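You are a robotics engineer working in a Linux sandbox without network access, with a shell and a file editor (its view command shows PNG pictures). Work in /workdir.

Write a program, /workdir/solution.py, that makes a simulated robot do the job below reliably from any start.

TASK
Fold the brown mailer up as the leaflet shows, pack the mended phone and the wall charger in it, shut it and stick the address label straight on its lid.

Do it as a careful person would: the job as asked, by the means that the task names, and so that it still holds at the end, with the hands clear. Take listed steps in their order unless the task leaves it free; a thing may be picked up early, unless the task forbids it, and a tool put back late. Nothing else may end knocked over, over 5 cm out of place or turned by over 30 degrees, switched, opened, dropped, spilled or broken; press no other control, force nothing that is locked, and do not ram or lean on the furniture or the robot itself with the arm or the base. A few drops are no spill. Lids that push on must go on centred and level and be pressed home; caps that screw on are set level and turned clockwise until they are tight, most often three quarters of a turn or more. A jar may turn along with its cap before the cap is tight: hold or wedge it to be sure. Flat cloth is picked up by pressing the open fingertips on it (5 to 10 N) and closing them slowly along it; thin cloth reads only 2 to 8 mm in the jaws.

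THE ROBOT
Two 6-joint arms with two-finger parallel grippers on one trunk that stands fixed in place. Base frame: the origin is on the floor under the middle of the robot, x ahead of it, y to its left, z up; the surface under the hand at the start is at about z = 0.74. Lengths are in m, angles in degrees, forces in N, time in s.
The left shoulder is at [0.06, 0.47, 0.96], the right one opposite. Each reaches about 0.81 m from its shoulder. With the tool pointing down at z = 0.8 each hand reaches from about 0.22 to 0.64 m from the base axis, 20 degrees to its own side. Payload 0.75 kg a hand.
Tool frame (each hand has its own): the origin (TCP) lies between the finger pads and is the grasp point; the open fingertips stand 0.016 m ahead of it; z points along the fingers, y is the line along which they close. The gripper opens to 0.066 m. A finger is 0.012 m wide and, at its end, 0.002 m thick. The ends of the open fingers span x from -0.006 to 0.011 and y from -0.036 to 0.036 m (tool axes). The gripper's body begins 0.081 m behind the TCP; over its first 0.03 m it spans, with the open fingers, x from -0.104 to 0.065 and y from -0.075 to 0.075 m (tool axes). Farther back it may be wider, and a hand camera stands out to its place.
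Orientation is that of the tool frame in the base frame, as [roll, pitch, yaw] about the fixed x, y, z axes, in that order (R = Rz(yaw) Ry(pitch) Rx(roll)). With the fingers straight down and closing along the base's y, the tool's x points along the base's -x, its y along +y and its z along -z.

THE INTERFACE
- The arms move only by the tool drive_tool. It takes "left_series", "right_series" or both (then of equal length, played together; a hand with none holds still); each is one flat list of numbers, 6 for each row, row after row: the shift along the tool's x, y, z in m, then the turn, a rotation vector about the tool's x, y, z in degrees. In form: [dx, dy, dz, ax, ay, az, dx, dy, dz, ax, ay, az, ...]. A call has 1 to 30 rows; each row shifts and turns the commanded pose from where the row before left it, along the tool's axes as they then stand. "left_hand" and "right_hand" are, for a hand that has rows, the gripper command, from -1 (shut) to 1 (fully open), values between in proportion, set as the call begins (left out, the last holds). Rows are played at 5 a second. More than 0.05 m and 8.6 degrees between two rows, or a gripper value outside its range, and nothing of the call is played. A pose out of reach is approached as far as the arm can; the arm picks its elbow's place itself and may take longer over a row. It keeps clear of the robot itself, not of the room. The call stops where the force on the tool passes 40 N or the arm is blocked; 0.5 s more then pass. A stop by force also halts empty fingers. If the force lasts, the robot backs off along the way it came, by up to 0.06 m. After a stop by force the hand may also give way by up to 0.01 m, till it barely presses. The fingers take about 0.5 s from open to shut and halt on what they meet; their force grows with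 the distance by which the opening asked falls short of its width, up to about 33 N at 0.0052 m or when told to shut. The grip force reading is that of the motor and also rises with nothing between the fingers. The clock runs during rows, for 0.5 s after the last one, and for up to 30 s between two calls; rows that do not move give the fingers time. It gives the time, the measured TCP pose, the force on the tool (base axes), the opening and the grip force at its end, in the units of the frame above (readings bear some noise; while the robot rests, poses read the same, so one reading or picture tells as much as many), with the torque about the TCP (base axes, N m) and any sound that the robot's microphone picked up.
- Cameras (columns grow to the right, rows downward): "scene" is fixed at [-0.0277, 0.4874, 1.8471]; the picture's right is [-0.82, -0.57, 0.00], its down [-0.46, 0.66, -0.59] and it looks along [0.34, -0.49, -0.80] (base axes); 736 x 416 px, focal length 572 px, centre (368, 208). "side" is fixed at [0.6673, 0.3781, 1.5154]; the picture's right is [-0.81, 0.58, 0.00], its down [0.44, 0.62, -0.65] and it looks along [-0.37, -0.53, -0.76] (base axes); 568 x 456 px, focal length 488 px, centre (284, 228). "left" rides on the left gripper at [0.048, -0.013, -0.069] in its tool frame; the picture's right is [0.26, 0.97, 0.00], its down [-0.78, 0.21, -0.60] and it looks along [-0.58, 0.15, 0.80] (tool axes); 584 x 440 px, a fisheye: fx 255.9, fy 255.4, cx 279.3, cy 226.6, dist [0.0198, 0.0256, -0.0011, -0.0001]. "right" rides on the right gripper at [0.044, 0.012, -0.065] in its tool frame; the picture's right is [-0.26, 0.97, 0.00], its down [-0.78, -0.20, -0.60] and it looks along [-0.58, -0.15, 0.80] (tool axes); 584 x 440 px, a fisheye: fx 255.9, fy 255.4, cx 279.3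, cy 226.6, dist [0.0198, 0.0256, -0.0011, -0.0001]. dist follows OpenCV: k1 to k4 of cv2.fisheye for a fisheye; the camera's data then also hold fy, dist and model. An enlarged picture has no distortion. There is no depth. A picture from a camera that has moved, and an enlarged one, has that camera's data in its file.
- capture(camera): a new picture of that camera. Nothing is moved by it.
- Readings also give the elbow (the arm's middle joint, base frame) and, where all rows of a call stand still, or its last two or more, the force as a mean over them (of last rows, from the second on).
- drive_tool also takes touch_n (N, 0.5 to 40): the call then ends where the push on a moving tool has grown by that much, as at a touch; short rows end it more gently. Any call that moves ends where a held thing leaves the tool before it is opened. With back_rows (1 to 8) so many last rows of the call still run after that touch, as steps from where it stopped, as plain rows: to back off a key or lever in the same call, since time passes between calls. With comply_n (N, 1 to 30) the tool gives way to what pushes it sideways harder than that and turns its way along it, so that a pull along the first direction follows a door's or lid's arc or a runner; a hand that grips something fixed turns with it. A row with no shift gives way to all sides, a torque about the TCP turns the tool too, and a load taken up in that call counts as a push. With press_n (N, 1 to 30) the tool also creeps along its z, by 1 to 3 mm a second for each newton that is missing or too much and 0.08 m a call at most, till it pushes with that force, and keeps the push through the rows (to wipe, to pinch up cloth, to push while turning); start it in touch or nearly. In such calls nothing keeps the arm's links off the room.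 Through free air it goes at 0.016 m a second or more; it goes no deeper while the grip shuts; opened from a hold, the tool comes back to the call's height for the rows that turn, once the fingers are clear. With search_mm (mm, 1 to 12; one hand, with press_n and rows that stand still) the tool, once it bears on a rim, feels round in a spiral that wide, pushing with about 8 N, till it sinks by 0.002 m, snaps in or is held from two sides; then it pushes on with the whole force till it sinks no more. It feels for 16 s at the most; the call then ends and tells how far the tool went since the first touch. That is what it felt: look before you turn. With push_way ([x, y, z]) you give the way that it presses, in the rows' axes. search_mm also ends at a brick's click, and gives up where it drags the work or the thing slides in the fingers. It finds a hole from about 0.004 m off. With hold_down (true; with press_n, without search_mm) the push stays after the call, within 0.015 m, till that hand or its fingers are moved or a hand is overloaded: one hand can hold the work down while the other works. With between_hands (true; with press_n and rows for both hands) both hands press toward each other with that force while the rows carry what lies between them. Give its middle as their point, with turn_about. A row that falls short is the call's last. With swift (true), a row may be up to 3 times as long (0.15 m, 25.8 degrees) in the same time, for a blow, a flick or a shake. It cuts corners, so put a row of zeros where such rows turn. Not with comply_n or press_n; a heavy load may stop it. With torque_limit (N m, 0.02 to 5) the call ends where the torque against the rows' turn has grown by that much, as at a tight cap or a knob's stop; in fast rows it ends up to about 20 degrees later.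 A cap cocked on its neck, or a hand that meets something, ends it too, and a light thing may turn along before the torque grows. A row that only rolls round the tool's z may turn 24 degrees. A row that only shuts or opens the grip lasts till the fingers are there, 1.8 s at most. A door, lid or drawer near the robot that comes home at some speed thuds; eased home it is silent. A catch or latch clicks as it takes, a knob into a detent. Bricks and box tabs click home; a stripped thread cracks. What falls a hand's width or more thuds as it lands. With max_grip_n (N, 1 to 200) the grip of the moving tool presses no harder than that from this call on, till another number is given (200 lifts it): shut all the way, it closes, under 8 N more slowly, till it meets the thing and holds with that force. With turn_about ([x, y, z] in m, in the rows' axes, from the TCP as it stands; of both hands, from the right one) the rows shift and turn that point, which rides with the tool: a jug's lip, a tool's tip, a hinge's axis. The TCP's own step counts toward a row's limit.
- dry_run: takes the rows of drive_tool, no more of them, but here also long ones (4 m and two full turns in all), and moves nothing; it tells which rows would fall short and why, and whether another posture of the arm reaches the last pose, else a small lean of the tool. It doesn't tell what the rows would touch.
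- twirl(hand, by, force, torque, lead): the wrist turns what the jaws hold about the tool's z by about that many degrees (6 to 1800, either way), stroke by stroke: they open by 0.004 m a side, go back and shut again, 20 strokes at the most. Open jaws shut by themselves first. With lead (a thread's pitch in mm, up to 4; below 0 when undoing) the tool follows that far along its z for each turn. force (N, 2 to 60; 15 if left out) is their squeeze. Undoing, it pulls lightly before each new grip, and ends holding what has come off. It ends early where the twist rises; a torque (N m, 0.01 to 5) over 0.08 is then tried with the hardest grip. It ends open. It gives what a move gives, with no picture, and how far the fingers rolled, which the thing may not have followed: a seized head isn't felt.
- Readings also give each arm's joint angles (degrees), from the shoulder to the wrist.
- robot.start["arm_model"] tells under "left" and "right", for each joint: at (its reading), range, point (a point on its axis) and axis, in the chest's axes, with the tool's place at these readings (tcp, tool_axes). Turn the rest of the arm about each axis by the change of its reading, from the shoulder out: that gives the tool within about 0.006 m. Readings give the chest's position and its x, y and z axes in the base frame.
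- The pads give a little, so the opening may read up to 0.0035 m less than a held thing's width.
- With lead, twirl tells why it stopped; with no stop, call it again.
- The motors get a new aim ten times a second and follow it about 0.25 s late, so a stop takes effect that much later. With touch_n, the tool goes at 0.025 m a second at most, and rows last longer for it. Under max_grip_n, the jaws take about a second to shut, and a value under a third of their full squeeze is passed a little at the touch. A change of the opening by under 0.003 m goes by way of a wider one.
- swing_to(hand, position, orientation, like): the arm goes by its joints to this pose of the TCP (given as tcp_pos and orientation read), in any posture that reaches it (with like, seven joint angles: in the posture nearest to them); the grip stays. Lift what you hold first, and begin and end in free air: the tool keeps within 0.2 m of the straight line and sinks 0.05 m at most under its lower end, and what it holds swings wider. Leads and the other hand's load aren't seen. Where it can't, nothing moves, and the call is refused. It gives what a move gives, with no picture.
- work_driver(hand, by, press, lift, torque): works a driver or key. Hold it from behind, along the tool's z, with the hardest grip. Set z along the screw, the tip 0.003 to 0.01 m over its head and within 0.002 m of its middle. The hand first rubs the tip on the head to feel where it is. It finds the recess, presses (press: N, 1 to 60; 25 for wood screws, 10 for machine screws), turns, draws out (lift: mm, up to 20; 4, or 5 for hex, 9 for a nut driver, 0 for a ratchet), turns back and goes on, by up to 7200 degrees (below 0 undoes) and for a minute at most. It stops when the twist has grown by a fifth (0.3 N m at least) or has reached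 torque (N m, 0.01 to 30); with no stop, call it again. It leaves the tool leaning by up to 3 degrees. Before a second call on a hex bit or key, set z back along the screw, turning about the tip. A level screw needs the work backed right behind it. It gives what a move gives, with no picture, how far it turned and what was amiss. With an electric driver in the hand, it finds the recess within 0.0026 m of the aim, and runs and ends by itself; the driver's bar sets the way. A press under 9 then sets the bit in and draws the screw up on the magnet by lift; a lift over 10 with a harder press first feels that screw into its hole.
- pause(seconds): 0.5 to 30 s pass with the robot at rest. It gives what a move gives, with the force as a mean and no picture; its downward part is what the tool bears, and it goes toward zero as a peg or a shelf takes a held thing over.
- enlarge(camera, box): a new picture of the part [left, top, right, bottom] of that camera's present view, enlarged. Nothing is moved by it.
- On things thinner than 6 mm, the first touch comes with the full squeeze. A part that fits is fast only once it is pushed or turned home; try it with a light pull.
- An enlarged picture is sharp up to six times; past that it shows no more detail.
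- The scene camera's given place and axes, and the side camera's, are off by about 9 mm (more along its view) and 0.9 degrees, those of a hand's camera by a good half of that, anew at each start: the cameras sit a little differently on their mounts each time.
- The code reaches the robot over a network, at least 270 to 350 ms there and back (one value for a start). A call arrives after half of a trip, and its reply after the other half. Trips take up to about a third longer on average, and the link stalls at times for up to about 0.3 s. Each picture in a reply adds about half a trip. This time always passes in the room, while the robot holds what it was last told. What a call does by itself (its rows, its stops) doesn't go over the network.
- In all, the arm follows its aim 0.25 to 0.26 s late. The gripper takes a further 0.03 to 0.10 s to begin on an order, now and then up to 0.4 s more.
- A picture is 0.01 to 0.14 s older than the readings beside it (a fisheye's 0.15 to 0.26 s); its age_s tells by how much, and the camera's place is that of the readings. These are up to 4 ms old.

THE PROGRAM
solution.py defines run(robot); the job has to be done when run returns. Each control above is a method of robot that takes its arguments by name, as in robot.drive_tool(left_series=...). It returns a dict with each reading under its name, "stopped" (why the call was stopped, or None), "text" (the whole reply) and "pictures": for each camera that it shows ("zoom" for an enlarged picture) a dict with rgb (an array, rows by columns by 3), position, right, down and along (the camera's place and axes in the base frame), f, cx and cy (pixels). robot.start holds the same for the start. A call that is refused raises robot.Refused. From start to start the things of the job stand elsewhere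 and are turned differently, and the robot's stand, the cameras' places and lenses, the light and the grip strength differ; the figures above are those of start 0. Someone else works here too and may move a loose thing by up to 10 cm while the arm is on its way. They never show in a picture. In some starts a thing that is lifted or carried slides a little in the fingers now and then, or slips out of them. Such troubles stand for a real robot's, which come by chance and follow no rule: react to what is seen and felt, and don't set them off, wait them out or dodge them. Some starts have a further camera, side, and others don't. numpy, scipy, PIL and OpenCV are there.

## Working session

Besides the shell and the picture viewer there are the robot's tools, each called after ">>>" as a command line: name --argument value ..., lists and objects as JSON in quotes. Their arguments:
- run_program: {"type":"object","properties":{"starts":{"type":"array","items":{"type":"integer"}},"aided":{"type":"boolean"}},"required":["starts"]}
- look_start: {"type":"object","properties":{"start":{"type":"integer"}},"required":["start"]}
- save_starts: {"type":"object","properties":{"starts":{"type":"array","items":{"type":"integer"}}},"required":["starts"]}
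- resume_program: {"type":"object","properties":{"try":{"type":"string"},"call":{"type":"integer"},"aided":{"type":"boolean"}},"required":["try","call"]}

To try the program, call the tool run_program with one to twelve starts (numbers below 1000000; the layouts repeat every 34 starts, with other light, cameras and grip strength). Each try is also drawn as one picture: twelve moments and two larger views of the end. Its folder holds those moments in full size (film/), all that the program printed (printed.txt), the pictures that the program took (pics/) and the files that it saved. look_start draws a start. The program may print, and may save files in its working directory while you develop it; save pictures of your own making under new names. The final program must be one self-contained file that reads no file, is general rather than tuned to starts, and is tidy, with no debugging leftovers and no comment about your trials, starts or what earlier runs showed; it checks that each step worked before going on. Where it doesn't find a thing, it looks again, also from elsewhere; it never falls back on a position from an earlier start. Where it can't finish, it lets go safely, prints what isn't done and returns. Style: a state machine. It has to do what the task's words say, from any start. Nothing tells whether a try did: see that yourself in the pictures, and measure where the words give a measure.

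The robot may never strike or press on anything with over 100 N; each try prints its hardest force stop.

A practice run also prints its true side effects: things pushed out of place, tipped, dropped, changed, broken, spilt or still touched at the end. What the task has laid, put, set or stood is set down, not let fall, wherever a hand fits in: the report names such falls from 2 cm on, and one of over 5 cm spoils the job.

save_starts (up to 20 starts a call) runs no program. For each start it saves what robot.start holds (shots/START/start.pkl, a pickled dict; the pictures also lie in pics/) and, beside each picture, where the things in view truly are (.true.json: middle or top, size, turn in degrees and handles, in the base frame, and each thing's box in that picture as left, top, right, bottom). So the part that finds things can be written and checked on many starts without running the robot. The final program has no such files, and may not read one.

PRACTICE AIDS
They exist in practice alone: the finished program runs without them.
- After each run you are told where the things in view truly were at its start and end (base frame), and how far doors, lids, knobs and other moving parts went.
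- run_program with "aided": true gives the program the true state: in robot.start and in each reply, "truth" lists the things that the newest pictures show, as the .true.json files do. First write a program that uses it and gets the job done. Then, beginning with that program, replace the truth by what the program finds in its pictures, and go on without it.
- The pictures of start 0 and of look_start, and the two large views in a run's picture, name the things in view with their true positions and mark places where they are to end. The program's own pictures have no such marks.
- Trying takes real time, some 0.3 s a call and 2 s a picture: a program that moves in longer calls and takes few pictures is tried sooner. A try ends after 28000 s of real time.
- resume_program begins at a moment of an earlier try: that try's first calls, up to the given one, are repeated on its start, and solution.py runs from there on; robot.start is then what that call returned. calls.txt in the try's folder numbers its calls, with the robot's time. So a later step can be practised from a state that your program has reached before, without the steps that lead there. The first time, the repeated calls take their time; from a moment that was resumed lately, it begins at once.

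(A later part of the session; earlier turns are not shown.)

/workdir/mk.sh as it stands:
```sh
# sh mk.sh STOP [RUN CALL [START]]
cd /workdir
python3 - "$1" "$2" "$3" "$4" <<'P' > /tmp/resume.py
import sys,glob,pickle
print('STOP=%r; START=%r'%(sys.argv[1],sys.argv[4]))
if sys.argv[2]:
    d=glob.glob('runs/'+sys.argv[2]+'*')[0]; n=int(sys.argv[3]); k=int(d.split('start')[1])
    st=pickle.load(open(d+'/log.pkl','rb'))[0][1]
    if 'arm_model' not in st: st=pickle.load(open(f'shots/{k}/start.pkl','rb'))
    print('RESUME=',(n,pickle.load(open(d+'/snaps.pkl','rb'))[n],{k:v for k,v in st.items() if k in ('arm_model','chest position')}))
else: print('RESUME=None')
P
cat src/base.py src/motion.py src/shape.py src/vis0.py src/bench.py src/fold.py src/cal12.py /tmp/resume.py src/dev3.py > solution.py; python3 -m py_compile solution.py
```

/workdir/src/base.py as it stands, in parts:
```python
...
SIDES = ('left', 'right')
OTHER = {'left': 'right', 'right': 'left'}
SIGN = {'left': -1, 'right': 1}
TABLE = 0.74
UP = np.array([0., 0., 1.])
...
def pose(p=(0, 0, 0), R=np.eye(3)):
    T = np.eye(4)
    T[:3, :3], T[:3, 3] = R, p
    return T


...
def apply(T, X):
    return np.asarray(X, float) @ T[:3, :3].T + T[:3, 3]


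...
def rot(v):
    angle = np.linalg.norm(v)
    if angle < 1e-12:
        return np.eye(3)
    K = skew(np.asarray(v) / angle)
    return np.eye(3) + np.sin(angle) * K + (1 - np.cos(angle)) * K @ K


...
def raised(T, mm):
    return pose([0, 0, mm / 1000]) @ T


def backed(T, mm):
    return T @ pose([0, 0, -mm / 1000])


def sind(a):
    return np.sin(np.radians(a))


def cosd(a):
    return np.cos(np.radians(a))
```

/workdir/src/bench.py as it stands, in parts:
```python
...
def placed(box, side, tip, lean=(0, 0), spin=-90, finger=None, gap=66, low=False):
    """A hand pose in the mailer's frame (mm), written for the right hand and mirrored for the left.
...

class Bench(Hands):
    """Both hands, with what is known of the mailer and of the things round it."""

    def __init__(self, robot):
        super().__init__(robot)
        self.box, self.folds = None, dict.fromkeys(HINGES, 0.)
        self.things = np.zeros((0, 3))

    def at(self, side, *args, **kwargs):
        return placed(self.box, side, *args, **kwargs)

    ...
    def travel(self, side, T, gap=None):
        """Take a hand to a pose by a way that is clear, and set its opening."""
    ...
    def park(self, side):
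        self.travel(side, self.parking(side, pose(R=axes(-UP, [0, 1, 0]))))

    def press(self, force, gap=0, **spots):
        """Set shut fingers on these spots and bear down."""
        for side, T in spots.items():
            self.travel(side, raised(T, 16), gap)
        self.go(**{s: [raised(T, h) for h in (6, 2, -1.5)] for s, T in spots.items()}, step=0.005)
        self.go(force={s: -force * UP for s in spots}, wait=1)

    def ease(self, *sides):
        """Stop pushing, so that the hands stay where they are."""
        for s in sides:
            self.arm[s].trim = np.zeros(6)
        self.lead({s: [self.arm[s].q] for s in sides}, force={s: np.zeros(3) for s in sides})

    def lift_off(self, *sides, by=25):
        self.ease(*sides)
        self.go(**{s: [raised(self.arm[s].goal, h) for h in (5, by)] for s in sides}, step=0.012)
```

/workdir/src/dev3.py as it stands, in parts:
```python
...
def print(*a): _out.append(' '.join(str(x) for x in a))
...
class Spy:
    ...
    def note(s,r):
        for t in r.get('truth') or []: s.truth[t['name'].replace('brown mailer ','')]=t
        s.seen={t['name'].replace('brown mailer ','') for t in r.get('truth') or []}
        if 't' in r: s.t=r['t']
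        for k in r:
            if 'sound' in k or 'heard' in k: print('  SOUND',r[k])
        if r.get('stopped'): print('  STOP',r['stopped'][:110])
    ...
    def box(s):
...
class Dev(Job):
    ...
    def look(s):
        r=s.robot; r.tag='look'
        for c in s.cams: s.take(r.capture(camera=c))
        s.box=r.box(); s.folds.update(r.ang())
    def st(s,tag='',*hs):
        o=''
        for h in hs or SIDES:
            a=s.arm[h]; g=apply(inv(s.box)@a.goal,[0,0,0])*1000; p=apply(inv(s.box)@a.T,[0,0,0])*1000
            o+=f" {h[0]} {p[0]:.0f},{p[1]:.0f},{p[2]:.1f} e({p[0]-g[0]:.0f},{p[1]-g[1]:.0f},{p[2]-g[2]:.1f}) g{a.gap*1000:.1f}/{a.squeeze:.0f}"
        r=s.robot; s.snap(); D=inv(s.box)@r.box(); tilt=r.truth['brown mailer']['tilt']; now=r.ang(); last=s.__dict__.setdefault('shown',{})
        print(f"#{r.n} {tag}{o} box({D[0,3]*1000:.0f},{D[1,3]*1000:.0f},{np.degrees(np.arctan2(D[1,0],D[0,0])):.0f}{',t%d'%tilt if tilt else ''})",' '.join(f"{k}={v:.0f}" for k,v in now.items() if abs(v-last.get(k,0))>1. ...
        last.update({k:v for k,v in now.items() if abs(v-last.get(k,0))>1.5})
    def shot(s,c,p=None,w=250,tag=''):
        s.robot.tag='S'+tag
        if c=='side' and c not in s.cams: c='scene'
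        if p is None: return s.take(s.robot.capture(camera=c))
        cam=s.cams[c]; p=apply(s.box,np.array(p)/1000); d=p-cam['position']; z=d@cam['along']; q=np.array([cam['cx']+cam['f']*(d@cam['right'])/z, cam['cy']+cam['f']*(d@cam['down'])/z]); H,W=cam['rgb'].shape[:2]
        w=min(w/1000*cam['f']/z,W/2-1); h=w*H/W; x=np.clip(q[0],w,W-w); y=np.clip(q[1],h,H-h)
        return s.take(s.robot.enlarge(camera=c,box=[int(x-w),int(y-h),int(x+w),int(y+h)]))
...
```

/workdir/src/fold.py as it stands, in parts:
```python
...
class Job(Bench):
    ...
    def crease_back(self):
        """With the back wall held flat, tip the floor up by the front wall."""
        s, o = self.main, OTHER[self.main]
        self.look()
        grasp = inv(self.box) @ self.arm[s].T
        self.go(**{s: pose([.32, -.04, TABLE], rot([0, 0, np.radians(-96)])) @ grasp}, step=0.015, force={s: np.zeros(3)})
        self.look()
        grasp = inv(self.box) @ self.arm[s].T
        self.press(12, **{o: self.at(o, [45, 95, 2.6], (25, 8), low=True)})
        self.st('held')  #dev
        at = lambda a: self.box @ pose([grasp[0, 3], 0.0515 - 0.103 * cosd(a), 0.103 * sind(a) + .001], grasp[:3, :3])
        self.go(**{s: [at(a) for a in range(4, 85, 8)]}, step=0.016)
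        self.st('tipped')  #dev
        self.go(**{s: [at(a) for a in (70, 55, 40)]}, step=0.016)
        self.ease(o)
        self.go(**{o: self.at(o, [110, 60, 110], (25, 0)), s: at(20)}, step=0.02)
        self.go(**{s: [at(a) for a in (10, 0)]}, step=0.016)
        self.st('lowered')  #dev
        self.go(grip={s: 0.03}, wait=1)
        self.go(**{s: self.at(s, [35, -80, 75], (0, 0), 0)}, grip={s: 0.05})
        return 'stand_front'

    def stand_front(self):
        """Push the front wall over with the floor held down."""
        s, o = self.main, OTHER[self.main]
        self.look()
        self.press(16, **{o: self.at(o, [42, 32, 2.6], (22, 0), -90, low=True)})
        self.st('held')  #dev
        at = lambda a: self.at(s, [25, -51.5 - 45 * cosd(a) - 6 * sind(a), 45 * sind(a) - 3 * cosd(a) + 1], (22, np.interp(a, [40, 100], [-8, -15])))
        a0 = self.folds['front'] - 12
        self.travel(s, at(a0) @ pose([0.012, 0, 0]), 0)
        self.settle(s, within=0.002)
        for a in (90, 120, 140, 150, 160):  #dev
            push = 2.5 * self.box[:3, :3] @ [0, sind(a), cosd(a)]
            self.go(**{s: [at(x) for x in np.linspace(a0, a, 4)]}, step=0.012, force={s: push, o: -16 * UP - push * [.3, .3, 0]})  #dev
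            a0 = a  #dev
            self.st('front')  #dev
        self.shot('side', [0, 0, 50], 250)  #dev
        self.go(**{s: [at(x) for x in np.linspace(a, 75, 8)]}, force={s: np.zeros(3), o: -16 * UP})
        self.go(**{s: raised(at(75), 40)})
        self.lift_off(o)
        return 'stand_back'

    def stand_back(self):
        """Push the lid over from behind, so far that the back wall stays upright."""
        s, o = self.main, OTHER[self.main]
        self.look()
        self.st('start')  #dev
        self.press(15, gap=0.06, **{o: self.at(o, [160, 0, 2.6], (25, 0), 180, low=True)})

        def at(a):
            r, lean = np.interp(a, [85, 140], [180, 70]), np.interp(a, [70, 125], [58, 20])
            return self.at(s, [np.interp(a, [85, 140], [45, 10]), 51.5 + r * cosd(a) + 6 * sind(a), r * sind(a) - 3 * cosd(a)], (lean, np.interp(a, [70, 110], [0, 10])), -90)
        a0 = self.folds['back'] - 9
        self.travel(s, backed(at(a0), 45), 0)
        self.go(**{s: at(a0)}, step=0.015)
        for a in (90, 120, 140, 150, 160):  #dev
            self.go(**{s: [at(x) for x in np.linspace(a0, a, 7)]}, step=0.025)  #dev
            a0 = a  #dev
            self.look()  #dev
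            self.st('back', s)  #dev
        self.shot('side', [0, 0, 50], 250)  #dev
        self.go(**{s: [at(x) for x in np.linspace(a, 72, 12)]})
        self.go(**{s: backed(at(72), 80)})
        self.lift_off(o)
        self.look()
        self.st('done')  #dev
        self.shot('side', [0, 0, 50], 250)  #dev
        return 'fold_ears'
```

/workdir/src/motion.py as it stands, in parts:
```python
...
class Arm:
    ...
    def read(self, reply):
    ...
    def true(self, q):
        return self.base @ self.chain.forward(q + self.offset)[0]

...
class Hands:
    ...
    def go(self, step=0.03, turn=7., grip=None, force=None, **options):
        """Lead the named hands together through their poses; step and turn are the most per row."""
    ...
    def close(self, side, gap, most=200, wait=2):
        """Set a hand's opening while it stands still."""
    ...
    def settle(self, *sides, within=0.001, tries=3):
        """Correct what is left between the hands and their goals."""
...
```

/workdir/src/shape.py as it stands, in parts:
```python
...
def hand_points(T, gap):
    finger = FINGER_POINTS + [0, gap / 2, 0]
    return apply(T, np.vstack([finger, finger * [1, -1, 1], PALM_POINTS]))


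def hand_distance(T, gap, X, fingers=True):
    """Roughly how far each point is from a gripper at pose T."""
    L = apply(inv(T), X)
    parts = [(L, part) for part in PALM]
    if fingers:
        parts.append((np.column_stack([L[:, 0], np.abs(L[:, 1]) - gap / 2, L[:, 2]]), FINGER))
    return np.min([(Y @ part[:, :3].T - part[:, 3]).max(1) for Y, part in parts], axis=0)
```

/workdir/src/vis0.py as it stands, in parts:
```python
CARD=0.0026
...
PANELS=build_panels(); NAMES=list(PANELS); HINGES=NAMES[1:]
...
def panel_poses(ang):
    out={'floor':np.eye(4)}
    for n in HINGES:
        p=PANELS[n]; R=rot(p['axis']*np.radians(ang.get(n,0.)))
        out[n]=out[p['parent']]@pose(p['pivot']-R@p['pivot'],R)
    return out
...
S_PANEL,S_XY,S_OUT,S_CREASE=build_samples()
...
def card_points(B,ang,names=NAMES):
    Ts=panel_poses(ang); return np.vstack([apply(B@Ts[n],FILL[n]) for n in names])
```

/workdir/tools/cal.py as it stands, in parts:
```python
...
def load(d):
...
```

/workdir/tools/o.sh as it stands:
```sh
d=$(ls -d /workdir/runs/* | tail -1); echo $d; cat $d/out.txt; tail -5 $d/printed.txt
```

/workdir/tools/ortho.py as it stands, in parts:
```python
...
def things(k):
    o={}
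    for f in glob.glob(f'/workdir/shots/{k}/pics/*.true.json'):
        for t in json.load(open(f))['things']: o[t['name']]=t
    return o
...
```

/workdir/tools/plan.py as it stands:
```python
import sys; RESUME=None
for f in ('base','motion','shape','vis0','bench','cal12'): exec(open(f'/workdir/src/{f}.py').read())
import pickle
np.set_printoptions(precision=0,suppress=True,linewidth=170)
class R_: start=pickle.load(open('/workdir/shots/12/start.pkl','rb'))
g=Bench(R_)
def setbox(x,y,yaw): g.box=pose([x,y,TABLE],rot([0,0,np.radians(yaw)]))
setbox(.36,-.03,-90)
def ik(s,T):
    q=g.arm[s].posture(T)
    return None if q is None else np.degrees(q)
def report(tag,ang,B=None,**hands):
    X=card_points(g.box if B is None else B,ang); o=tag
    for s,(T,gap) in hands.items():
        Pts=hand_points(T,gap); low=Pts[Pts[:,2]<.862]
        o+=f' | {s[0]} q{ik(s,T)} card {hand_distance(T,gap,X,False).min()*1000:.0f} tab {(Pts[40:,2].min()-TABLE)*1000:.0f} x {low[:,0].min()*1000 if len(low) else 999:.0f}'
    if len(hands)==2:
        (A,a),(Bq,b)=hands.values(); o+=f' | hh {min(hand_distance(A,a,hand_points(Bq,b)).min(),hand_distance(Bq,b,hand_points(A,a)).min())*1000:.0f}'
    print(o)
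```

```bash
cd /workdir; sh tools/o.sh | tail -40; ls runs/041_start12 runs/041_start12/pics | head -60; cat tools/mont.py tools/calls.py
```

```text
/workdir/runs/041_start12
== #16 raise_front
#23 down r 29,-84,-0.0 e(1,0,0.5) g65.6/0 box(0,-0,0) 
#24 squeezed r 29,-84,-0.3 e(1,1,0.3) g57.6/16 box(0,-3,0) 
#26 turned r 29,-69,24.1 e(1,1,-0.4) g56.3/16 box(-2,-0,2) front=51
#29 squeezed r 29,-84,1.8 e(1,0,0.3) g52.0/7 box(-1,-7,3) front=22
#31 turned r 27,-71,22.4 e(-1,-3,0.2) g51.0/6 box(-4,-5,3) front=70
#34 squeezed r 29,-83,1.5 e(1,2,0.0) g42.4/3 box(-0,-11,1) front=41
#36 pinched r 28,-83,6.7 e(-0,2,5.2) g3.1/16 box(-0,-29,-1) front=84
== #36 crease_back
#44 held l -44,95,1.7 e(1,-0,-0.9) g0.0/26 r 29,-52,9.2 e(0,1,2.5) g2.6/15 box(0,-0,0,t1) 
#45 tipped l -45,96,1.5 e(0,1,-1.1) g0.0/25 r 28,35,107.9 e(-0,-6,4.5) g2.6/15 box(-1,43,-0,t80) back=80 front=15
#49 lowered l -111,60,111.0 e(-1,-0,1.0) g0.0/26 r 29,-48,6.5 e(1,3,5.5) g2.4/15 box(0,3,0) back=33 front=86
== #51 stand_front
#56 held l -42,31,1.6 e(0,-1,-0.3) g0.0/25 r 34,-95,74.4 e(0,-1,-0.6) g49.5/0 box(0,0,0) back=31 front=44
#60 front l -42,32,1.5 e(0,-0,-0.3) g0.0/26 r 31,-49,45.2 e(6,9,-0.8) g0.1/26 box(-0,0,0) front=33
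#61 front l -42,32,1.5 e(0,-0,-0.3) g0.0/26 r 31,-27,40.3 e(6,8,-1.2) g0.1/26 box(-0,0,0) 
#62 front l -42,32,1.5 e(0,-0,-0.3) g0.0/26 r 31,-16,29.6 e(6,5,-2.6) g0.1/26 box(-0,0,0) 
#63 front l -42,32,1.6 e(0,-0,-0.3) g0.0/26 r 30,-12,23.2 e(5,4,-2.9) g0.1/26 box(-0,0,0) 
#64 front l -42,32,1.6 e(0,-0,-0.3) g0.0/26 r 30,-9,16.1 e(5,2,-3.1) g0.1/26 box(-0,0,0) 
== #69 stand_back
#71 start l -41,32,28.9 e(1,1,2.3) g0.0/25 r 23,-72,84.8 e(-1,-2,1.1) g0.1/26 box(0,0,0) 
#79 back r 44,61,173.9 e(3,3,3.9) g0.1/26 box(0,0,-0,t5) outerL=3 bearL=-2 back=84 lid=8
#82 back r 22,5,100.1 e(-0,3,3.3) g0.1/26 box(0,0,-0) outerL=-0 back=115
#85 back r 9,3,53.0 e(-1,1,5.7) g0.1/25 box(0,0,-0) back=136 lid=5
#88 back r 8,0,46.7 e(-2,6,9.1) g0.1/26 box(0,0,-0) bearL=-9 back=141 bearR=-9 lid=6
#91 back r 8,-5,39.0 e(-2,7,12.3) g0.1/26 box(0,0,-0) bearL=-22 back=147 bearR=-22 lid=14
#98 done l -161,-1,29.2 e(-0,0,0.3) g60.1/0 r 110,118,214.0 e(1,-0,-0.3) g0.1/26 box(0,0,-0) bearL=-10 back=85 bearR=-10 lid=1
== #99 fold_ears {'bearL': -10, 'back': 85, 'front': 33, 'bearR': -10, 'lid': 1}
runs/041_start12:
calls.txt
film
film.png
log.pkl
out.txt
pics
printed.txt
snaps.pkl
solution.py

runs/041_start12/pics:
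023_scene.json
023_scene.png
024_side.json
024_side.png
050_scene.json
050_scene.png
051_side.json
051_side.png
053_scene.json
053_scene.png
054_side.json
054_side.png
068_scene.json
068_scene.png
069_side.json
069_side.png
084_zoom.json
084_zoom.png
090_scene.json
090_scene.png
091_side.json
091_side.png
100_scene.json
100_scene.png
101_side.json
101_side.png
103_scene.json
103_scene.png
104_side.json
104_side.png
106_scene.json
106_scene.png
107_side.json
107_side.png
109_scene.json
109_scene.png
110_side.json
110_side.png
112_scene.json
112_scene.png
113_side.json
113_side.png
114_zoom.json
114_zoom.png
120_scene.json
120_scene.png
121_side.json
121_side.png
import sys,pickle,cv2,numpy as np,glob
def lastrun(k=-1): return sorted(glob.glob('/workdir/runs/*'))[k]
def pics(d):
    log=pickle.load(open(d+'/log.pkl','rb'))
    return [(tag,c,p,r) for tag,r,*_ in log[0 if len(sys.argv)>6 else 1:] for c,p in r.get("pictures",{}).items() if tag!="look" or len(sys.argv)>6]
def montage(ims,cols,w=640,h=None,out='/workdir/view/a.png',tags=None):
    h=h or int(max(w*i.shape[0]/i.shape[1] for i in ims)); cells=[]
    for k,i in enumerate(ims):
        s=min(w/i.shape[1],h/i.shape[0]); j=cv2.resize(i,None,fx=s,fy=s,interpolation=cv2.INTER_AREA if s<1 else cv2.INTER_CUBIC)
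        c=np.zeros((h,w,3),np.uint8); c[:min(h,j.shape[0]),:min(w,j.shape[1])]=j[:h,:w]
        if tags: cv2.putText(c,str(tags[k]),(4,18),0,0.55,(255,255,0),2)
        cells.append(c)
    while len(cells)%cols: cells.append(cells[0]*0)
    cv2.imwrite(out,np.vstack([np.hstack(cells[i:i+cols]) for i in range(0,len(cells),cols)])[:,:,::-1])
if __name__=='__main__':
    d=lastrun() if sys.argv[1]=='-' else glob.glob('/workdir/runs/'+sys.argv[1]+'*')[0]
    P=pics(d)
    idx=np.arange(len(P)); idx=eval('idx['+sys.argv[2]+']'); cols=int(sys.argv[3]); w=int(sys.argv[4]) if len(sys.argv)>4 else 520
    gam=float(sys.argv[5]) if len(sys.argv)>5 else 0.8
    montage([(255*(P[i][2]['rgb']/255)**gam).astype(np.uint8) for i in idx],cols,w,tags=[f'{i} {P[i][0]}' for i in idx]); print(len(P))
import sys,pickle,glob
d=sorted(glob.glob('/workdir/runs/'+(sys.argv[1] if sys.argv[1]!='-' else '')+'*'))[-1]; log=pickle.load(open(d+'/log.pkl','rb')); n0=int(open(d+'/out.txt').read().split('#')[1].split()[0])
for i in range(int(sys.argv[2]),int(sys.argv[3])+1):
    tag,r,n,k=log[i-n0]
    print(i,n,{a:(len(b)//6 if 'series' in a else (round(b,2) if isinstance(b,float) else b)) for a,b in k.items() if a not in('position','like','orientation')},r.get('t'),*[f"{s[0]} {r[s+'_finger_gap']} {r[s+'_finger_force']} {r[s+'_force']}" for s in ('left','right') if s+'_force' in r and (len(sys.argv)<5 or sys.argv[4]==s[0])],(r.get('stopped') or '')[:60])
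```

View /workdir/runs/003_start8/pics/001_zoom.png

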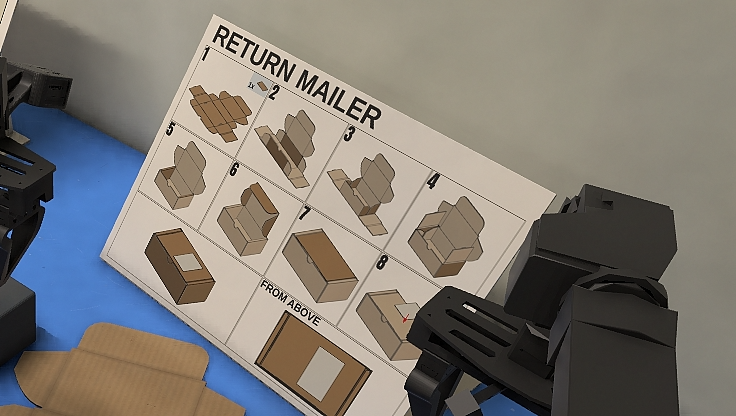

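```bash
cd /workdir; cat > tools/lay.py <<'E'
import json,glob,numpy as np,cv2
exec(open('/workdir/tools/plan.py').read())
def things(k):
    out={}
    for f in glob.glob(f'/workdir/shots/{k}/pics/*.true.json'):
        for t in json.load(open(f))['things']: out[t['name']]=t
    return out
if __name__=='__main__':
    S=260; cells=[]
    for k in range(34):
        im=np.full((170,S,3),255,np.uint8); P=lambda X:np.column_stack([S/2-(np.array(X)[:,1]-.02)*250,170-(np.array(X)[:,0]-.1)*250]).astype(np.int32)
        th=things(k)
        for n,t in th.items():
            if n=='brown mailer':
                B=pose([*t['centre'][:2],.74],rot([0,0,np.radians(t['yaw'])]))
                for p in PANELS.values(): cv2.fillPoly(im,[P(apply(B,np.column_stack([p['poly'],0*p['poly'][:,0]])))],(120,170,210))
        for n,t in th.items():
            if 'mailer' in n or 'size' not in t: continue
            c=t.get('centre',t.get('top')); B=pose(c,rot([0,0,np.radians(t.get('yaw',0))])); a,b=np.array(t['size'][:2])/2
            col=(255,0,0) if 'phone' in n else (0,160,0) if 'charger' in n else (0,0,255) if 'label' in n else (90,90,90)
            cv2.polylines(im,[P(apply(B,[[a,b,0],[a,-b,0],[-a,-b,0],[-a,b,0]]))],True,col,1)
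        for x in (.2,.4,.6):
            for y in (-.4,-.2,0,.2,.4): cv2.circle(im,tuple(P([[x,y]])[0]),1,(0,0,0),-1)
        cv2.putText(im,str(k),(3,14),0,.5,(0,0,0),1); cv2.rectangle(im,(0,0),(S-1,169),(0,0,0),1); cells.append(im)
    while len(cells)%6: cells.append(cells[0]*0)
    cv2.imwrite('/workdir/view/a.png',np.vstack([np.hstack(cells[i:i+6]) for i in range(0,len(cells),6)]))
    for n,t in things(12).items():
        if 'mailer ' not in n: print(n,{k:v for k,v in t.items() if k not in('name','box')})
E
python3 tools/lay.py
```

```text
brown mailer {'centre': [0.332, -0.066, 0.741], 'size': [0.176, 0.103, 0.003], 'yaw': -85.0, 'tilt': 0, 'foot_top_z': [0.74, 0.743]}
mended phone {'centre': [0.288, -0.341, 0.748], 'size': [0.112, 0.049, 0.016], 'yaw': -37.0, 'tilt': 0, 'foot_top_z': [0.74, 0.756]}
wall charger {'centre': [0.555, -0.262, 0.749], 'size': [0.069, 0.035, 0.018], 'yaw': -54.0, 'tilt': 0, 'foot_top_z': [0.74, 0.758]}
address label {'centre': [0.515, 0.187, 0.815], 'size': [0.052, 0.074, 0.0], 'yaw': -56.0, 'tilt': 0, 'foot_top_z': [0.815, 0.816]}
```

View /workdir/view/a.png

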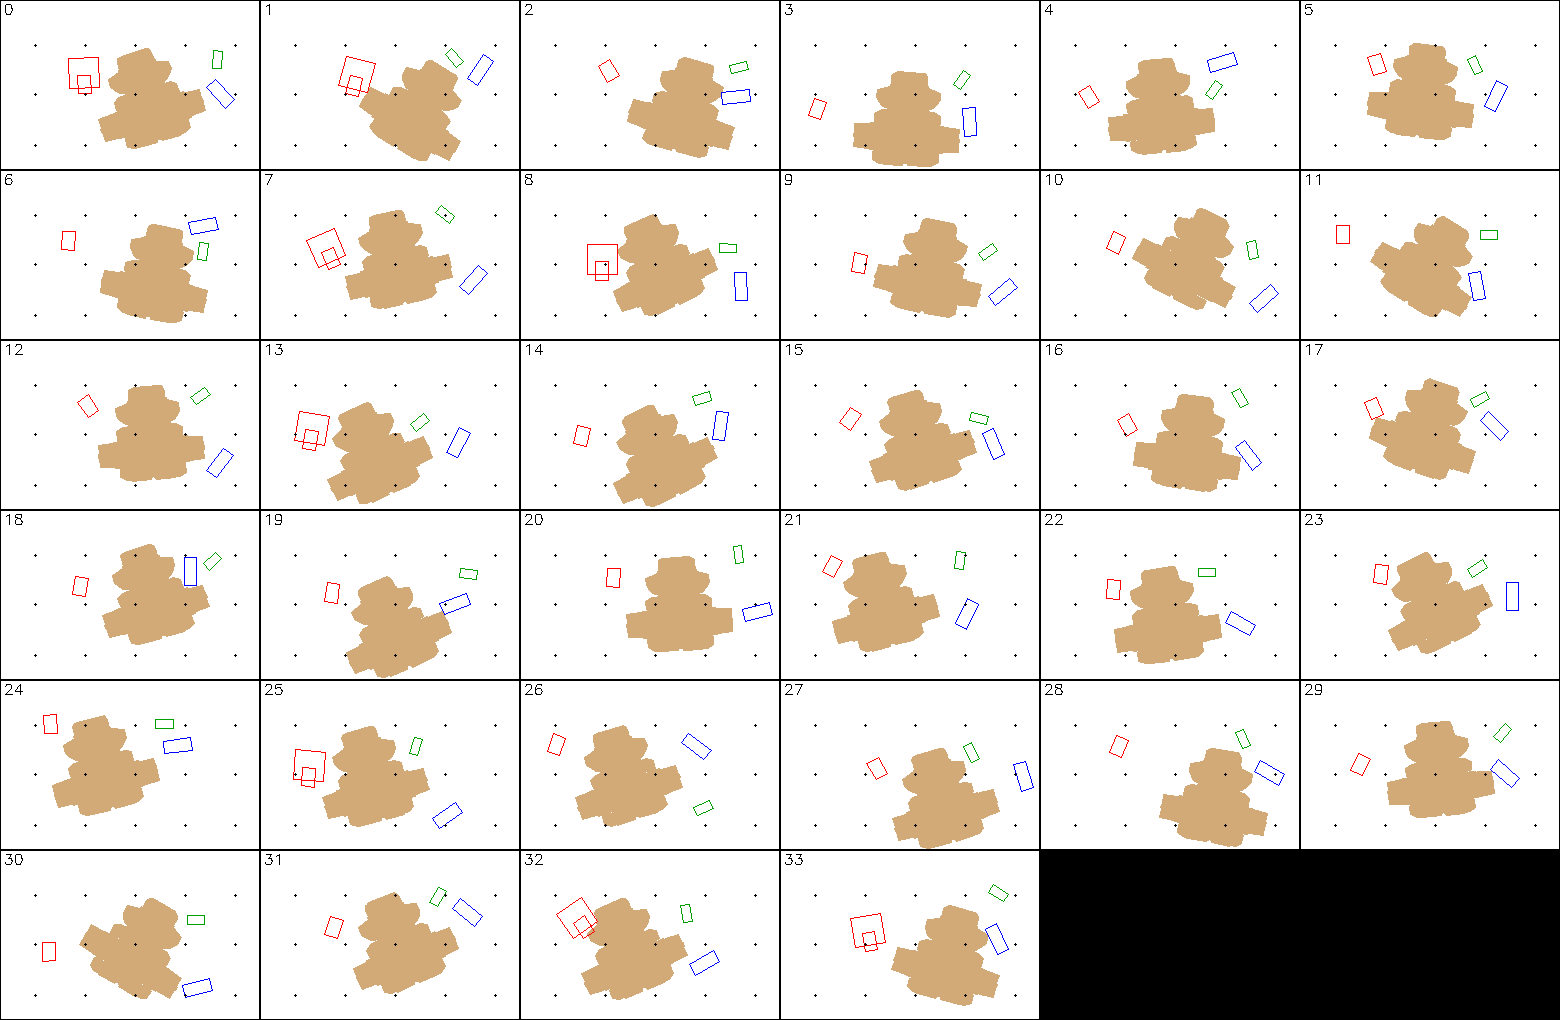

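```bash
cd /workdir; python3 - <<'E'
import json,glob
th={}
for f in glob.glob('shots/0/pics/*.true.json'):
    for t in json.load(open(f))['things']: th[t['name']]=t
for n,t in th.items():
    if 'left' not in n: print({k:v for k,v in t.items() if k!='box'})
E
cat runs/041_start12/printed.txt | tail -5; ls runs/041_start12/film | head -20
```

```text
{'name': 'brown mailer', 'centre': [0.319, -0.069, 0.741], 'size': [0.176, 0.103, 0.003], 'yaw': -73.0, 'tilt': 0, 'foot_top_z': [0.74, 0.743]}
{'name': 'mended phone', 'centre': [0.405, -0.342, 0.748], 'size': [0.112, 0.049, 0.016], 'yaw': 44.0, 'tilt': 0, 'foot_top_z': [0.74, 0.756]}
{'name': 'brown mailer inside', 'top': [0.322, -0.068, 0.743], 'size': [0.132, 0.076], 'yaw': -73.0}
{'name': 'wall charger', 'centre': [0.541, -0.329, 0.749], 'size': [0.069, 0.035, 0.018], 'yaw': -3.0, 'tilt': 0, 'foot_top_z': [0.74, 0.758]}
{'name': 'address label', 'centre': [0.442, 0.202, 0.815], 'size': [0.052, 0.074, 0.0], 'yaw': -89.0, 'tilt': 0, 'foot_top_z': [0.815, 0.816]}
{'name': 'brown mailer back wall', 'centre': [0.396, -0.045, 0.741], 'moves': 'turns', 'axis': [0.3, -0.95, 0.0], 'pivot': [0.368, -0.054, 0.741], 'now': -0.0, 'shut_open': [90.0, 0.0]}
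{'name': 'brown mailer lid', 'centre': [0.472, -0.021, 0.741], 'moves': 'turns', 'axis': [0.3, -0.95, 0.0], 'pivot': [0.424, -0.036, 0.741], 'now': -0.0, 'shut_open': [90.0, 0.0]}
{'name': 'label feeder', 'centre': [0.488, 0.203, 0.777], 'size': [0.12, 0.118, 0.075], 'yaw': -89.0, 'tilt': 0, 'foot_top_z': [0.74, 0.815]}
{'name': 'brown mailer front wall', 'centre': [0.242, -0.093, 0.741], 'moves': 'turns', 'axis': [-0.3, 0.95, 0.0], 'pivot': [0.269, -0.085, 0.741], 'now': 0.0, 'shut_open': [90.0, 0.0]}
{'name': 'brown mailer tuck flap', 'centre': [0.544, 0.002, 0.741], 'handles': [[0.561, 0.007, 0.741]], 'moves': 'turns', 'axis': [0.3, -0.95, 0.0], 'pivot': [0.519, -0.006, 0.741], 'now': -0.0, 'shut_open': [90.0, 0.0]}
00_24s.png
01_39s.png
02_51s.png
03_71s.png
04_79s.png
05_92s.png
06_105s.png
07_119s.png
08_136s.png
09_146s.png
10_153s.png
11_163s.png
```

```bash
cd /workdir; python3 - <<'E'
s=open('src/bench.py').read()
s=s.replace('''class Bench(Hands):''','''def contact(panel, spot, folds, lean, spin, face=-1, off=0, gap=0, finger=None):
    """Arguments for placed() that lay a fingertip on a spot of a panel (mm, as it lies flat), or off mm from it.

    Where the finger's flank would meet the panel's edge first, the tip stands that much farther off."""
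    P = panel_poses(folds)[panel] @ pose([0, 0, CARD * (face > 0)])
    normal, xy = face * P[:3, 2], S_XY[S_PANEL == NAMES.index(panel)]
    edge, tip = apply(P, np.column_stack([xy, 0 * xy[:, 0]])), apply(P, [spot[0] / 1000, spot[1] / 1000, 0]) * 1000
    R = placed(np.eye(4), 'right', tip, lean, spin)[:3, :3]
    tip = tip + normal * (np.abs(normal @ R[:, :2]) @ [5, 2])
    while hand_distance(placed(np.eye(4), 'right', tip, lean, spin, finger, gap), gap / 1000, edge).min() < 0:
        tip = tip + normal
    return tip + off * normal, lean, spin, finger, gap


class Bench(Hands):''')
open('src/bench.py','w').write(s)
E
cat > /tmp/t.py <<'E'
exec(open('/workdir/tools/plan.py').read())
for s in ('right','left'):
  o=OTHER[s]; k='R' if s=='right' else 'L'
  setbox(.34,-.0,-90)
  H=g.at(o,[40,-51.5,35],(22,0),180)
  base=dict(front=90,back=85)
  for a,lean,spin in ((-20,(25,-5),-90),(40,(25,-10),-90),(90,(25,0),-90),(150,(22,15),-90)):
    c=contact('fearR',(120,-72),{**base,'fearR':a},lean,spin); print(np.round(c[0]),end=' ')
    report(f'f{a}',{**base,'fear'+k:a},**{s:(g.at(s,*c),0),o:(H,.003)})
  for spin in (0,90):
   for a,lean in ((-20,(48,15)),(0,(48,12)),(45,(42,0)),(90,(35,-10)),(150,(25,-25))):
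    c=contact('bearR',(122,72),{**base,'bearR':a},lean,spin); print(np.round(c[0]),end=' ')
    report(f'b{a}',{**base,'bear'+k:a},**{s:(g.at(s,*c),0),o:(H,.003)})
E
python3 /tmp/t.py
```

```text
[112. -80.  22.] f-20 | r q[ 55.  23. 126.  53.  13.   4.] card 32 tab 65 x 191 | l q[ 57.  31. 105.  26.  28. 125.] card 32 tab 91 x 212 | hh 83
[117. -35.  22.] f40 | r q[ 51.  24. 123.  49.  11.   2.] card 18 tab 63 x 227 | l q[ 57.  31. 105.  26.  28. 125.] card 32 tab 91 x 212 | hh 88
[ 89. -17.  22.] f90 | r q[ 47.  30. 110.  40.  26.  13.] card -10 tab 68 x 264 | l q[ 57.  31. 105.  26.  28. 125.] card 32 tab 91 x 212 | hh 65
[ 59. -27.  22.] f150 | r q[47. 38. 94. 36. 47. 25.] card -14 tab 67 x 272 | l q[ 57.  31. 105.  26.  28. 125.] card 32 tab 91 x 212 | hh 28
[114.  81.  19.] b-20 | r q[  27.   44.   95.   68.   52. -118.] card 26 tab 25 x 361 | l q[ 57.  31. 105.  26.  28. 125.] card 32 tab 91 x 212 | hh 118
[122.  65.  21.] b0 | r q[  27.   41.  102.   72.   49. -123.] card 29 tab 27 x 341 | l q[ 57.  31. 105.  26.  28. 125.] card 32 tab 91 x 212 | hh 121
[116.  32.  24.] b45 | r q[  34.   33.  114.   81.   34. -127.] card 18 tab 44 x 295 | l q[ 57.  31. 105.  26.  28. 125.] card 32 tab 91 x 212 | hh 101
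[91. 16. 25.] b90 | r q[  44.   30.  116.   82.   18. -119.] card 1 tab 53 x 264 | l q[ 57.  31. 105.  26.  28. 125.] card 32 tab 91 x 212 | hh 56
[55. 31. 24.] b150 | r qNone card -4 tab 54 x 257 | l q[ 57.  31. 105.  26.  28. 125.] card 32 tab 91 x 212 | hh 9
[114.  81.  19.] b-20 | r q[ 27.  44.  96.  69.  52. 162.] card 21 tab 14 x 323 | l q[ 57.  31. 105.  26.  28. 125.] card 32 tab 91 x 212 | hh 113
[122.  65.  21.] b0 | r q[ 27.  41. 103.  73.  49. 154.] card 9 tab 17 x 303 | l q[ 57.  31. 105.  26.  28. 125.] card 32 tab 91 x 212 | hh 115
[116.  32.  24.] b45 | r q[ 34.  33. 115.  82.  34. 142.] card 1 tab 37 x 256 | l q[ 57.  31. 105.  26.  28. 125.] card 32 tab 91 x 212 | hh 94
[88. 16. 25.] b90 | r q[ 45.  30. 116.  84.  18. 143.] card -1 tab 48 x 222 | l q[ 57.  31. 105.  26.  28. 125.] card 32 tab 91 x 212 | hh 72
[56. 30. 24.] b150 | r qNone card 3 tab 56 x 203 | l q[ 57.  31. 105.  26.  28. 125.] card 32 tab 91 x 212 | hh 27
[112. -80.  22.] f-20 | l q[ 55.  23. 126.  53.  13.   4.] card 33 tab 65 x 191 | r q[ 57.  31. 105.  26.  28. 125.] card 32 tab 91 x 212 | hh 83
[117. -35.  22.] f40 | l q[ 51.  24. 123.  49.  11.   2.] card 17 tab 63 x 227 | r q[ 57.  31. 105.  26.  28. 125.] card 32 tab 91 x 212 | hh 88
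[ 89. -17.  22.] f90 | l q[ 47.  30. 110.  40.  26.  13.] card -8 tab 68 x 264 | r q[ 57.  31. 105.  26.  28. 125.] card 32 tab 91 x 212 | hh 65
[ 59. -27.  22.] f150 | l q[47. 38. 94. 36. 47. 25.] card -14 tab 67 x 272 | r q[ 57.  31. 105.  26.  28. 125.] card 32 tab 91 x 212 | hh 28
[114.  81.  19.] b-20 | l q[  27.   44.   95.   68.   52. -118.] card 26 tab 25 x 361 | r q[ 57.  31. 105.  26.  28. 125.] card 32 tab 91 x 212 | hh 118
[122.  65.  21.] b0 | l q[  27.   41.  102.   72.   49. -123.] card 29 tab 27 x 341 | r q[ 57.  31. 105.  26.  28. 125.] card 32 tab 91 x 212 | hh 121
[116.  32.  24.] b45 | l q[  34.   33.  114.   81.   34. -127.] card 18 tab 44 x 295 | r q[ 57.  31. 105.  26.  28. 125.] card 32 tab 91 x 212 | hh 101
[91. 16. 25.] b90 | l q[  44.   30.  116.   82.   18. -119.] card 1 tab 53 x 264 | r q[ 57.  31. 105.  26.  28. 125.] card 32 tab 91 x 212 | hh 56
[55. 31. 24.] b150 | l qNone card -4 tab 54 x 257 | r q[ 57.  31. 105.  26.  28. 125.] card 32 tab 91 x 212 | hh 9
[114.  81.  19.] b-20 | l q[ 27.  44.  96.  69.  52. 162.] card 20 tab 14 x 323 | r q[ 57.  31. 105.  26.  28. 125.] card 32 tab 91 x 212 | hh 113
[122.  65.  21.] b0 | l q[ 27.  41. 103.  73.  49. 154.] card 9 tab 17 x 303 | r q[ 57.  31. 105.  26.  28. 125.] card 32 tab 91 x 212 | hh 115
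[116.  32.  24.] b45 | l q[ 34.  33. 115.  82.  34. 142.] card 1 tab 37 x 256 | r q[ 57.  31. 105.  26.  28. 125.] card 32 tab 91 x 212 | hh 94
[88. 16. 25.] b90 | l q[ 45.  30. 116.  84.  18. 143.] card -0 tab 48 x 222 | r q[ 57.  31. 105.  26.  28. 125.] card 32 tab 91 x 212 | hh 72
[56. 30. 24.] b150 | l qNone card 3 tab 56 x 203 | r q[ 57.  31. 105.  26.  28. 125.] card 32 tab 91 x 212 | hh 27
```

```bash
cd /workdir; cat >> tools/plan.py <<'E'
def score(s,T,gap,X,H=None,hg=.003):
    q=ik(s,T)
    if q is None: return -99,None
    P=hand_points(T,gap); low=P[P[:,2]<.862]
    c=[hand_distance(T,gap,X).min()*1000,(P[40:,2].min()-TABLE)*1000-5,(low[:,0].min()-.18)*1000 if len(low) else 99,q[4]-5,172-abs(q[5]),68-q[1]]
    if H is not None: c.append(min(hand_distance(T,gap,hand_points(H,hg)).min(),hand_distance(H,hg,P).min())*1000-5)
    return min(c),np.array(c)
E
cat > /tmp/t.py <<'E'
exec(open('/workdir/tools/plan.py').read())
s='right';o='left'
setbox(.35,-.0,-90)
H=g.at(o,[45,-51.5,35],(25,0),180)
base=dict(front=90,back=85)
for name,spot,angs,extra in (('bearR',(122,72),(-20,10,50,95,135),{}),('fearR',(120,-72),(-20,10,50,95,140),{'bearR':75})):
  res=[]
  for spin in (-90,-45,0,45,90):
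    for lu in (10,25,40,50,58):
      for lv in (-10,0,10,20):
        r=[]
        for a in angs:
            f={**base,**extra,name:a}; c=contact(name,spot,f,(lu,lv),spin)
            r.append(score(s,g.at(s,*c),0,card_points(g.box,f,[n for n in NAMES if n!=name]),H))
        res.append((min(x[0] for x in r),spin,lu,lv,np.array([x[0] for x in r]),min(r,key=lambda x:x[0])[1]))
  for r in sorted(res,key=lambda r:-r[0])[:7]: print(name,*r[1:])
E
time python3 /tmp/t.py
```

```text
bearR 0 58 -10 [ 4.  7. 10. 11.  6.] [  6.   4. 172.  42.  24.  24. 125.]
bearR 0 58 0 [ 6.  9. 11. 12.  2.] [  2.  12. 117.  40.  25.  26.  89.]
bearR -90 50 0 [ 3. 13. 11. 15.  1.] [  1.  16. 133.  33. 127.  29.  75.]
bearR -90 50 -10 [ 3.  9. 12. 12. -1.] [ -1.  12. 117.  28. 107.  31.  70.]
bearR -45 58 -10 [-1.  1.  4.  5. -1.] [ 13.  -1. 164.  42.  50.  24. 123.]
bearR -45 58 0 [-1.  1.  4.  5. -3.] [ -3.   4. 111.  40.  53.  26.  89.]
bearR -90 50 10 [ 8. 10.  3.  4. -3.] [ -3.  13. 139.  39. 144.  27.  78.]
fearR 90 10 0 [14. 19. 18. 13. 11.] [ 11.  89. 129.  37.  39.  32.  22.]
fearR 0 50 0 [10. 14. 16. 13.  4.] [ 4. 24. 68. 31. 27. 32. 89.]
fearR 0 58 10 [7. 7. 7. 7. 4.] [ 4.  7. 76. 43. 24. 28. 91.]
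fearR -90 50 -10 [9. 9. 9. 9. 3.] [ 3.  9. 73. 28. 97. 33. 71.]
fearR -90 50 0 [14. 14. 14. 13.  2.] [  2.  14.  86.  31. 117.  32.  74.]
fearR 0 58 0 [2. 5. 9. 9. 5.] [ 10.   9.  11.  47.   2.  34. 127.]
fearR 45 25 0 [11. 16.  9.  2.  3.] [ 2. 62. 81. 22. 53. 37. 40.]
real	0m13.698s
user	0m13.500s
sys	0m0.110s
```

```bash
cd /workdir; python3 - <<'E'
s=open('src/fold.py').read()
i=s.index("        self.st('lowered')  #dev")
s=s[:i]+'''        self.st('lowered')  #dev
        self.go(**{s: pose([.375, -.02, TABLE], rot([0, 0, np.radians(-92)])) @ grasp}, step=0.015)
        self.look()
        self.close(s, 0.03)
        self.go(**{s: self.at(s, [35, -80, 80], (0, 0), 0)}, grip={s: 0.05})
        return 'stand_front'

    def sweep(self, side, stops, force, step=0.015):
        """Push a panel along through poses, each with the direction in which the hand pushes there."""
        for T, way in stops:
            self.go(**{side: T}, force={side: force * way}, step=step)

    def way(self, side, u, v, z=0):
        return self.box[:3, :3] @ [SIGN[side] * u, v, z]

    def stand_front(self):
        """Push the front wall over with the floor held down."""
        s, o = self.main, OTHER[self.main]
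        self.look()
        self.press(16, **{o: self.at(o, [42, 32, 2.6], (22, 0), -90, low=True)})
        at = lambda a, off=0: self.at(s, *contact('front', (25, -96), {'front': a}, (22, np.interp(a, [40, 100], [0, -5])), -90, off=off))
        a0 = self.folds['front']
        start = self.at(s, [25, -51.5 - 59 * cosd(a0) - 24, max(8, 59 * sind(a0) - 18)], (22, 0))
        self.travel(s, raised(start, 45), 0)
        self.go(**{s: start}, step=0.015)
        self.settle(s, within=0.002)
        self.st('start')  #dev
        for a in (60, 90, 120, 140, 150, 155):  #dev
            push = 2.5 * self.way(s, 0, sind(a), cosd(a))
            self.go(**{s: [at(x) for x in np.linspace(a0, a, 4)[1:]]}, step=0.012, force={s: push, o: -16 * UP - push * [.3, .3, 0]})  #dev
            a0 = a  #dev
            self.st('front')  #dev
        self.shot('side', [0, 0, 50], 250)  #dev
        self.go(**{s: [at(x) for x in np.linspace(a, 70, 8)]}, force={s: np.zeros(3), o: -16 * UP})
        self.go(**{s: raised(at(70), 40)})
        self.lift_off(o)
        return 'stand_back'

'''+s[s.index("    def stand_back"):]+'''
    def hold(self, side):
        """Take the front wall between the fingers of this hand and bear down on it."""
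        a = self.folds['front']
        at = lambda z: self.at(side, [45, -51.5 - 45 * cosd(a), z], (25, 0), 180)
        self.travel(side, backed(at(32), 50), 0.036)
        self.go(**{side: at(32)}, step=0.015)
        self.settle(side, within=0.002)
        self.close(side, 0, wait=4)
        self.go(force={side: -8 * UP}, wait=1)
        self.look()
        self.st('holds', side)  #dev

    def let_go(self, side):
        self.ease(side)
        self.close(side, 0.036)
        self.go(**{side: backed(self.arm[side].goal, 55)})

    def fold_ears(self):
        for s in SIDES[::-1]:
            self.look()
            self.park(s)
            self.hold(OTHER[s])
            for ear, t in (('bear', 1), ('fear', -1)):
                at = lambda a, off=0: self.at(s, *contact(ear + 'R', (122, 72 * t), {**self.folds, ear + 'R': a}, (48, 0), -90, off=off))
                a0 = self.folds[ear + s[0].upper()]
                self.travel(s, backed(at(a0, 12), 40), 0)
                self.go(**{s: at(a0, 12)}, step=0.015)
                self.st('start')  #dev
                for a in (45, 90, 115, 140):
                    self.go(**{s: [at(x) for x in np.linspace(a0, a, 4)[1:]]}, force={s: -1.2 * self.way(s, sind(a), t * cosd(a))}, step=0.012)
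                    a0 = a
                    self.look()  #dev
                    self.st(ear)  #dev
                self.settle(s, within=0.003, tries=2)
                self.look()  #dev
                self.st('settled')  #dev
                self.shot('side', [0, 0, 50], 200)  #dev
                self.ease(s)
                self.go(**{s: [at(x) for x in (115, 90, 60)] + [backed(at(60), 50)]}, step=0.02)
                self.look()  #dev
                self.st('rest')  #dev
            self.let_go(OTHER[s])
        return 'fold_sides'
'''
open('src/fold.py','w').write(s)
E
sh mk.sh fold_sides 041 36
```

```text
(no output)
```

>>> resume_program --try "runs/041_start12" --call 36 --aided true

```text
start 12: the program ran to its end; ended at 141 s after 44 calls; force stops 0; side effects: rp mailer left inner is still touched; rp mailer leaflet is still touched; picture: runs/042_start12/film.png
truly, at the start (base frame, m): brown mailer middle [0.332, -0.066, 0.741], turned -85.0 degrees; mended phone middle [0.288, -0.341, 0.748], turned -37.0 degrees; brown mailer inside top [0.336, -0.066, 0.743], turned -85.0 degrees; wall charger middle [0.555, -0.262, 0.749], turned -54.0 degrees; address label middle [0.515, 0.187, 0.815], turned -56.0 degrees; brown mailer left outer wall middle [0.321, 0.051, 0.741], turned to -0.0 degrees (shut 90.0, open 0.0); brown mailer left wall top middle [0.318, 0.084, 0.741], turned to -0.0 degrees (shut 90.0, open 0.0); brown mailer left back ear middle [0.401, 0.048, 0.741], turned to 0.0 degrees (shut 90.0, open 0.0); brown mailer left inner wall middle [0.315, 0.116, 0.741], turned to -0.0 degrees (shut 90.0, open 0.0); brown mailer left front ear middle [0.243, 0.034, 0.741], turned to -0.0 degrees (shut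 90.0, open 0.0); brown mailer left lid wing middle [0.483, 0.046, 0.741], turned to 0.0 degrees (shut 90.0, open 0.0); brown mailer back wall middle [0.412, -0.059, 0.741], turned to -0.0 degrees (shut 90.0, open 0.0); brown mailer front wall middle [0.251, -0.073, 0.741], turned to 0.0 degrees (shut 90.0, open 0.0); brown mailer right inner wall middle [0.348, -0.248, 0.741], turned to -0.0 degrees (shut 90.0, open 0.0); brown mailer right wall top middle [0.345, -0.217, 0.741], turned to -0.0 degrees (shut 90.0, open 0.0); brown mailer right outer wall middle [0.342, -0.184, 0.741], turned to -0.0 degrees (shut 90.0, open 0.0)
truly, at the end (base frame, m): brown mailer middle [0.394, -0.02, 0.742], turned -92.0 degrees; mended phone middle [0.288, -0.341, 0.748], turned -37.0 degrees; brown mailer inside top [0.398, -0.02, 0.743], turned -92.0 degrees; wall charger middle [0.555, -0.262, 0.749], turned -54.0 degrees; address label middle [0.515, 0.187, 0.815], turned -56.0 degrees; brown mailer left inner wall middle [0.4, 0.163, 0.741], turned to 0.6 degrees (shut 90.0, open 0.0); brown mailer left wall top middle [0.399, 0.131, 0.741], turned to -0.5 degrees (shut 90.0, open 0.0); brown mailer left outer wall middle [0.398, 0.098, 0.742], turned to -0.1 degrees (shut 90.0, open 0.0); brown mailer left front ear middle [0.339, 0.09, 0.769], turned to -5.8 degrees (shut 90.0, open 0.0); brown mailer left back ear middle [0.473, 0.085, 0.757], turned to 0.3 degrees (shut 90.0, open 0.0); brown mailer right lid wing middle [0.534, -0.123, 0.8], turned to 0.1 degrees (shut 90.0, open 0.0); brown mailer tuck flap middle [0.601, -0.027, 0.841], turned to -0.0 degrees (shut 90.0, open 0.0); leaflet middle [0.738, -0.199, 0.873], turned -90.0 degrees; brown mailer lid middle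 [0.537, -0.025, 0.8], turned to 0.2 degrees (shut 90.0, open 0.0); brown mailer left lid wing middle [0.541, 0.074, 0.8], turned to 0.6 degrees (shut 90.0, open 0.0); label feeder middle [0.552, 0.213, 0.777], turned -56.0 degrees
truly, parts that move: brown mailer left outer wall turns from 90 (shut) to 0 (open) degrees: -0 at the start, -0.1 to 0.7 on the way, -0.1 at the end; brown mailer left wall top turns from 90 (shut) to 0 (open) degrees: -0 at the start, -0.5 to 0.4 on the way, -0.5 at the end; brown mailer left back ear turns from 90 (shut) to 0 (open) degrees: 0 at the start, 0 to 0.3 on the way, 0.3 at the end; brown mailer left inner wall turns from 90 (shut) to 0 (open) degrees: -0 at the start, -0 to 0.6 on the way, 0.6 at the end; brown mailer left front ear turns from 90 (shut) to 0 (open) degrees: -0 at the start, -18.8 to 0.1 on the way, -5.8 at the end; brown mailer left lid wing turns from 90 (shut) to 0 (open) degrees: 0 at the start, 0 to 0.6 on the way, 0.6 at the end; brown mailer back wall turns from 90 (shut) to 0 (open) degrees: -0 at the start, -0 to 82.2 on the way, 32.4 at the end; brown mailer front wall turns from 90 (shut) to 0 (open) degrees: 0 at the start, 0 to 143.5 on the way, 80.4 at the end
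```

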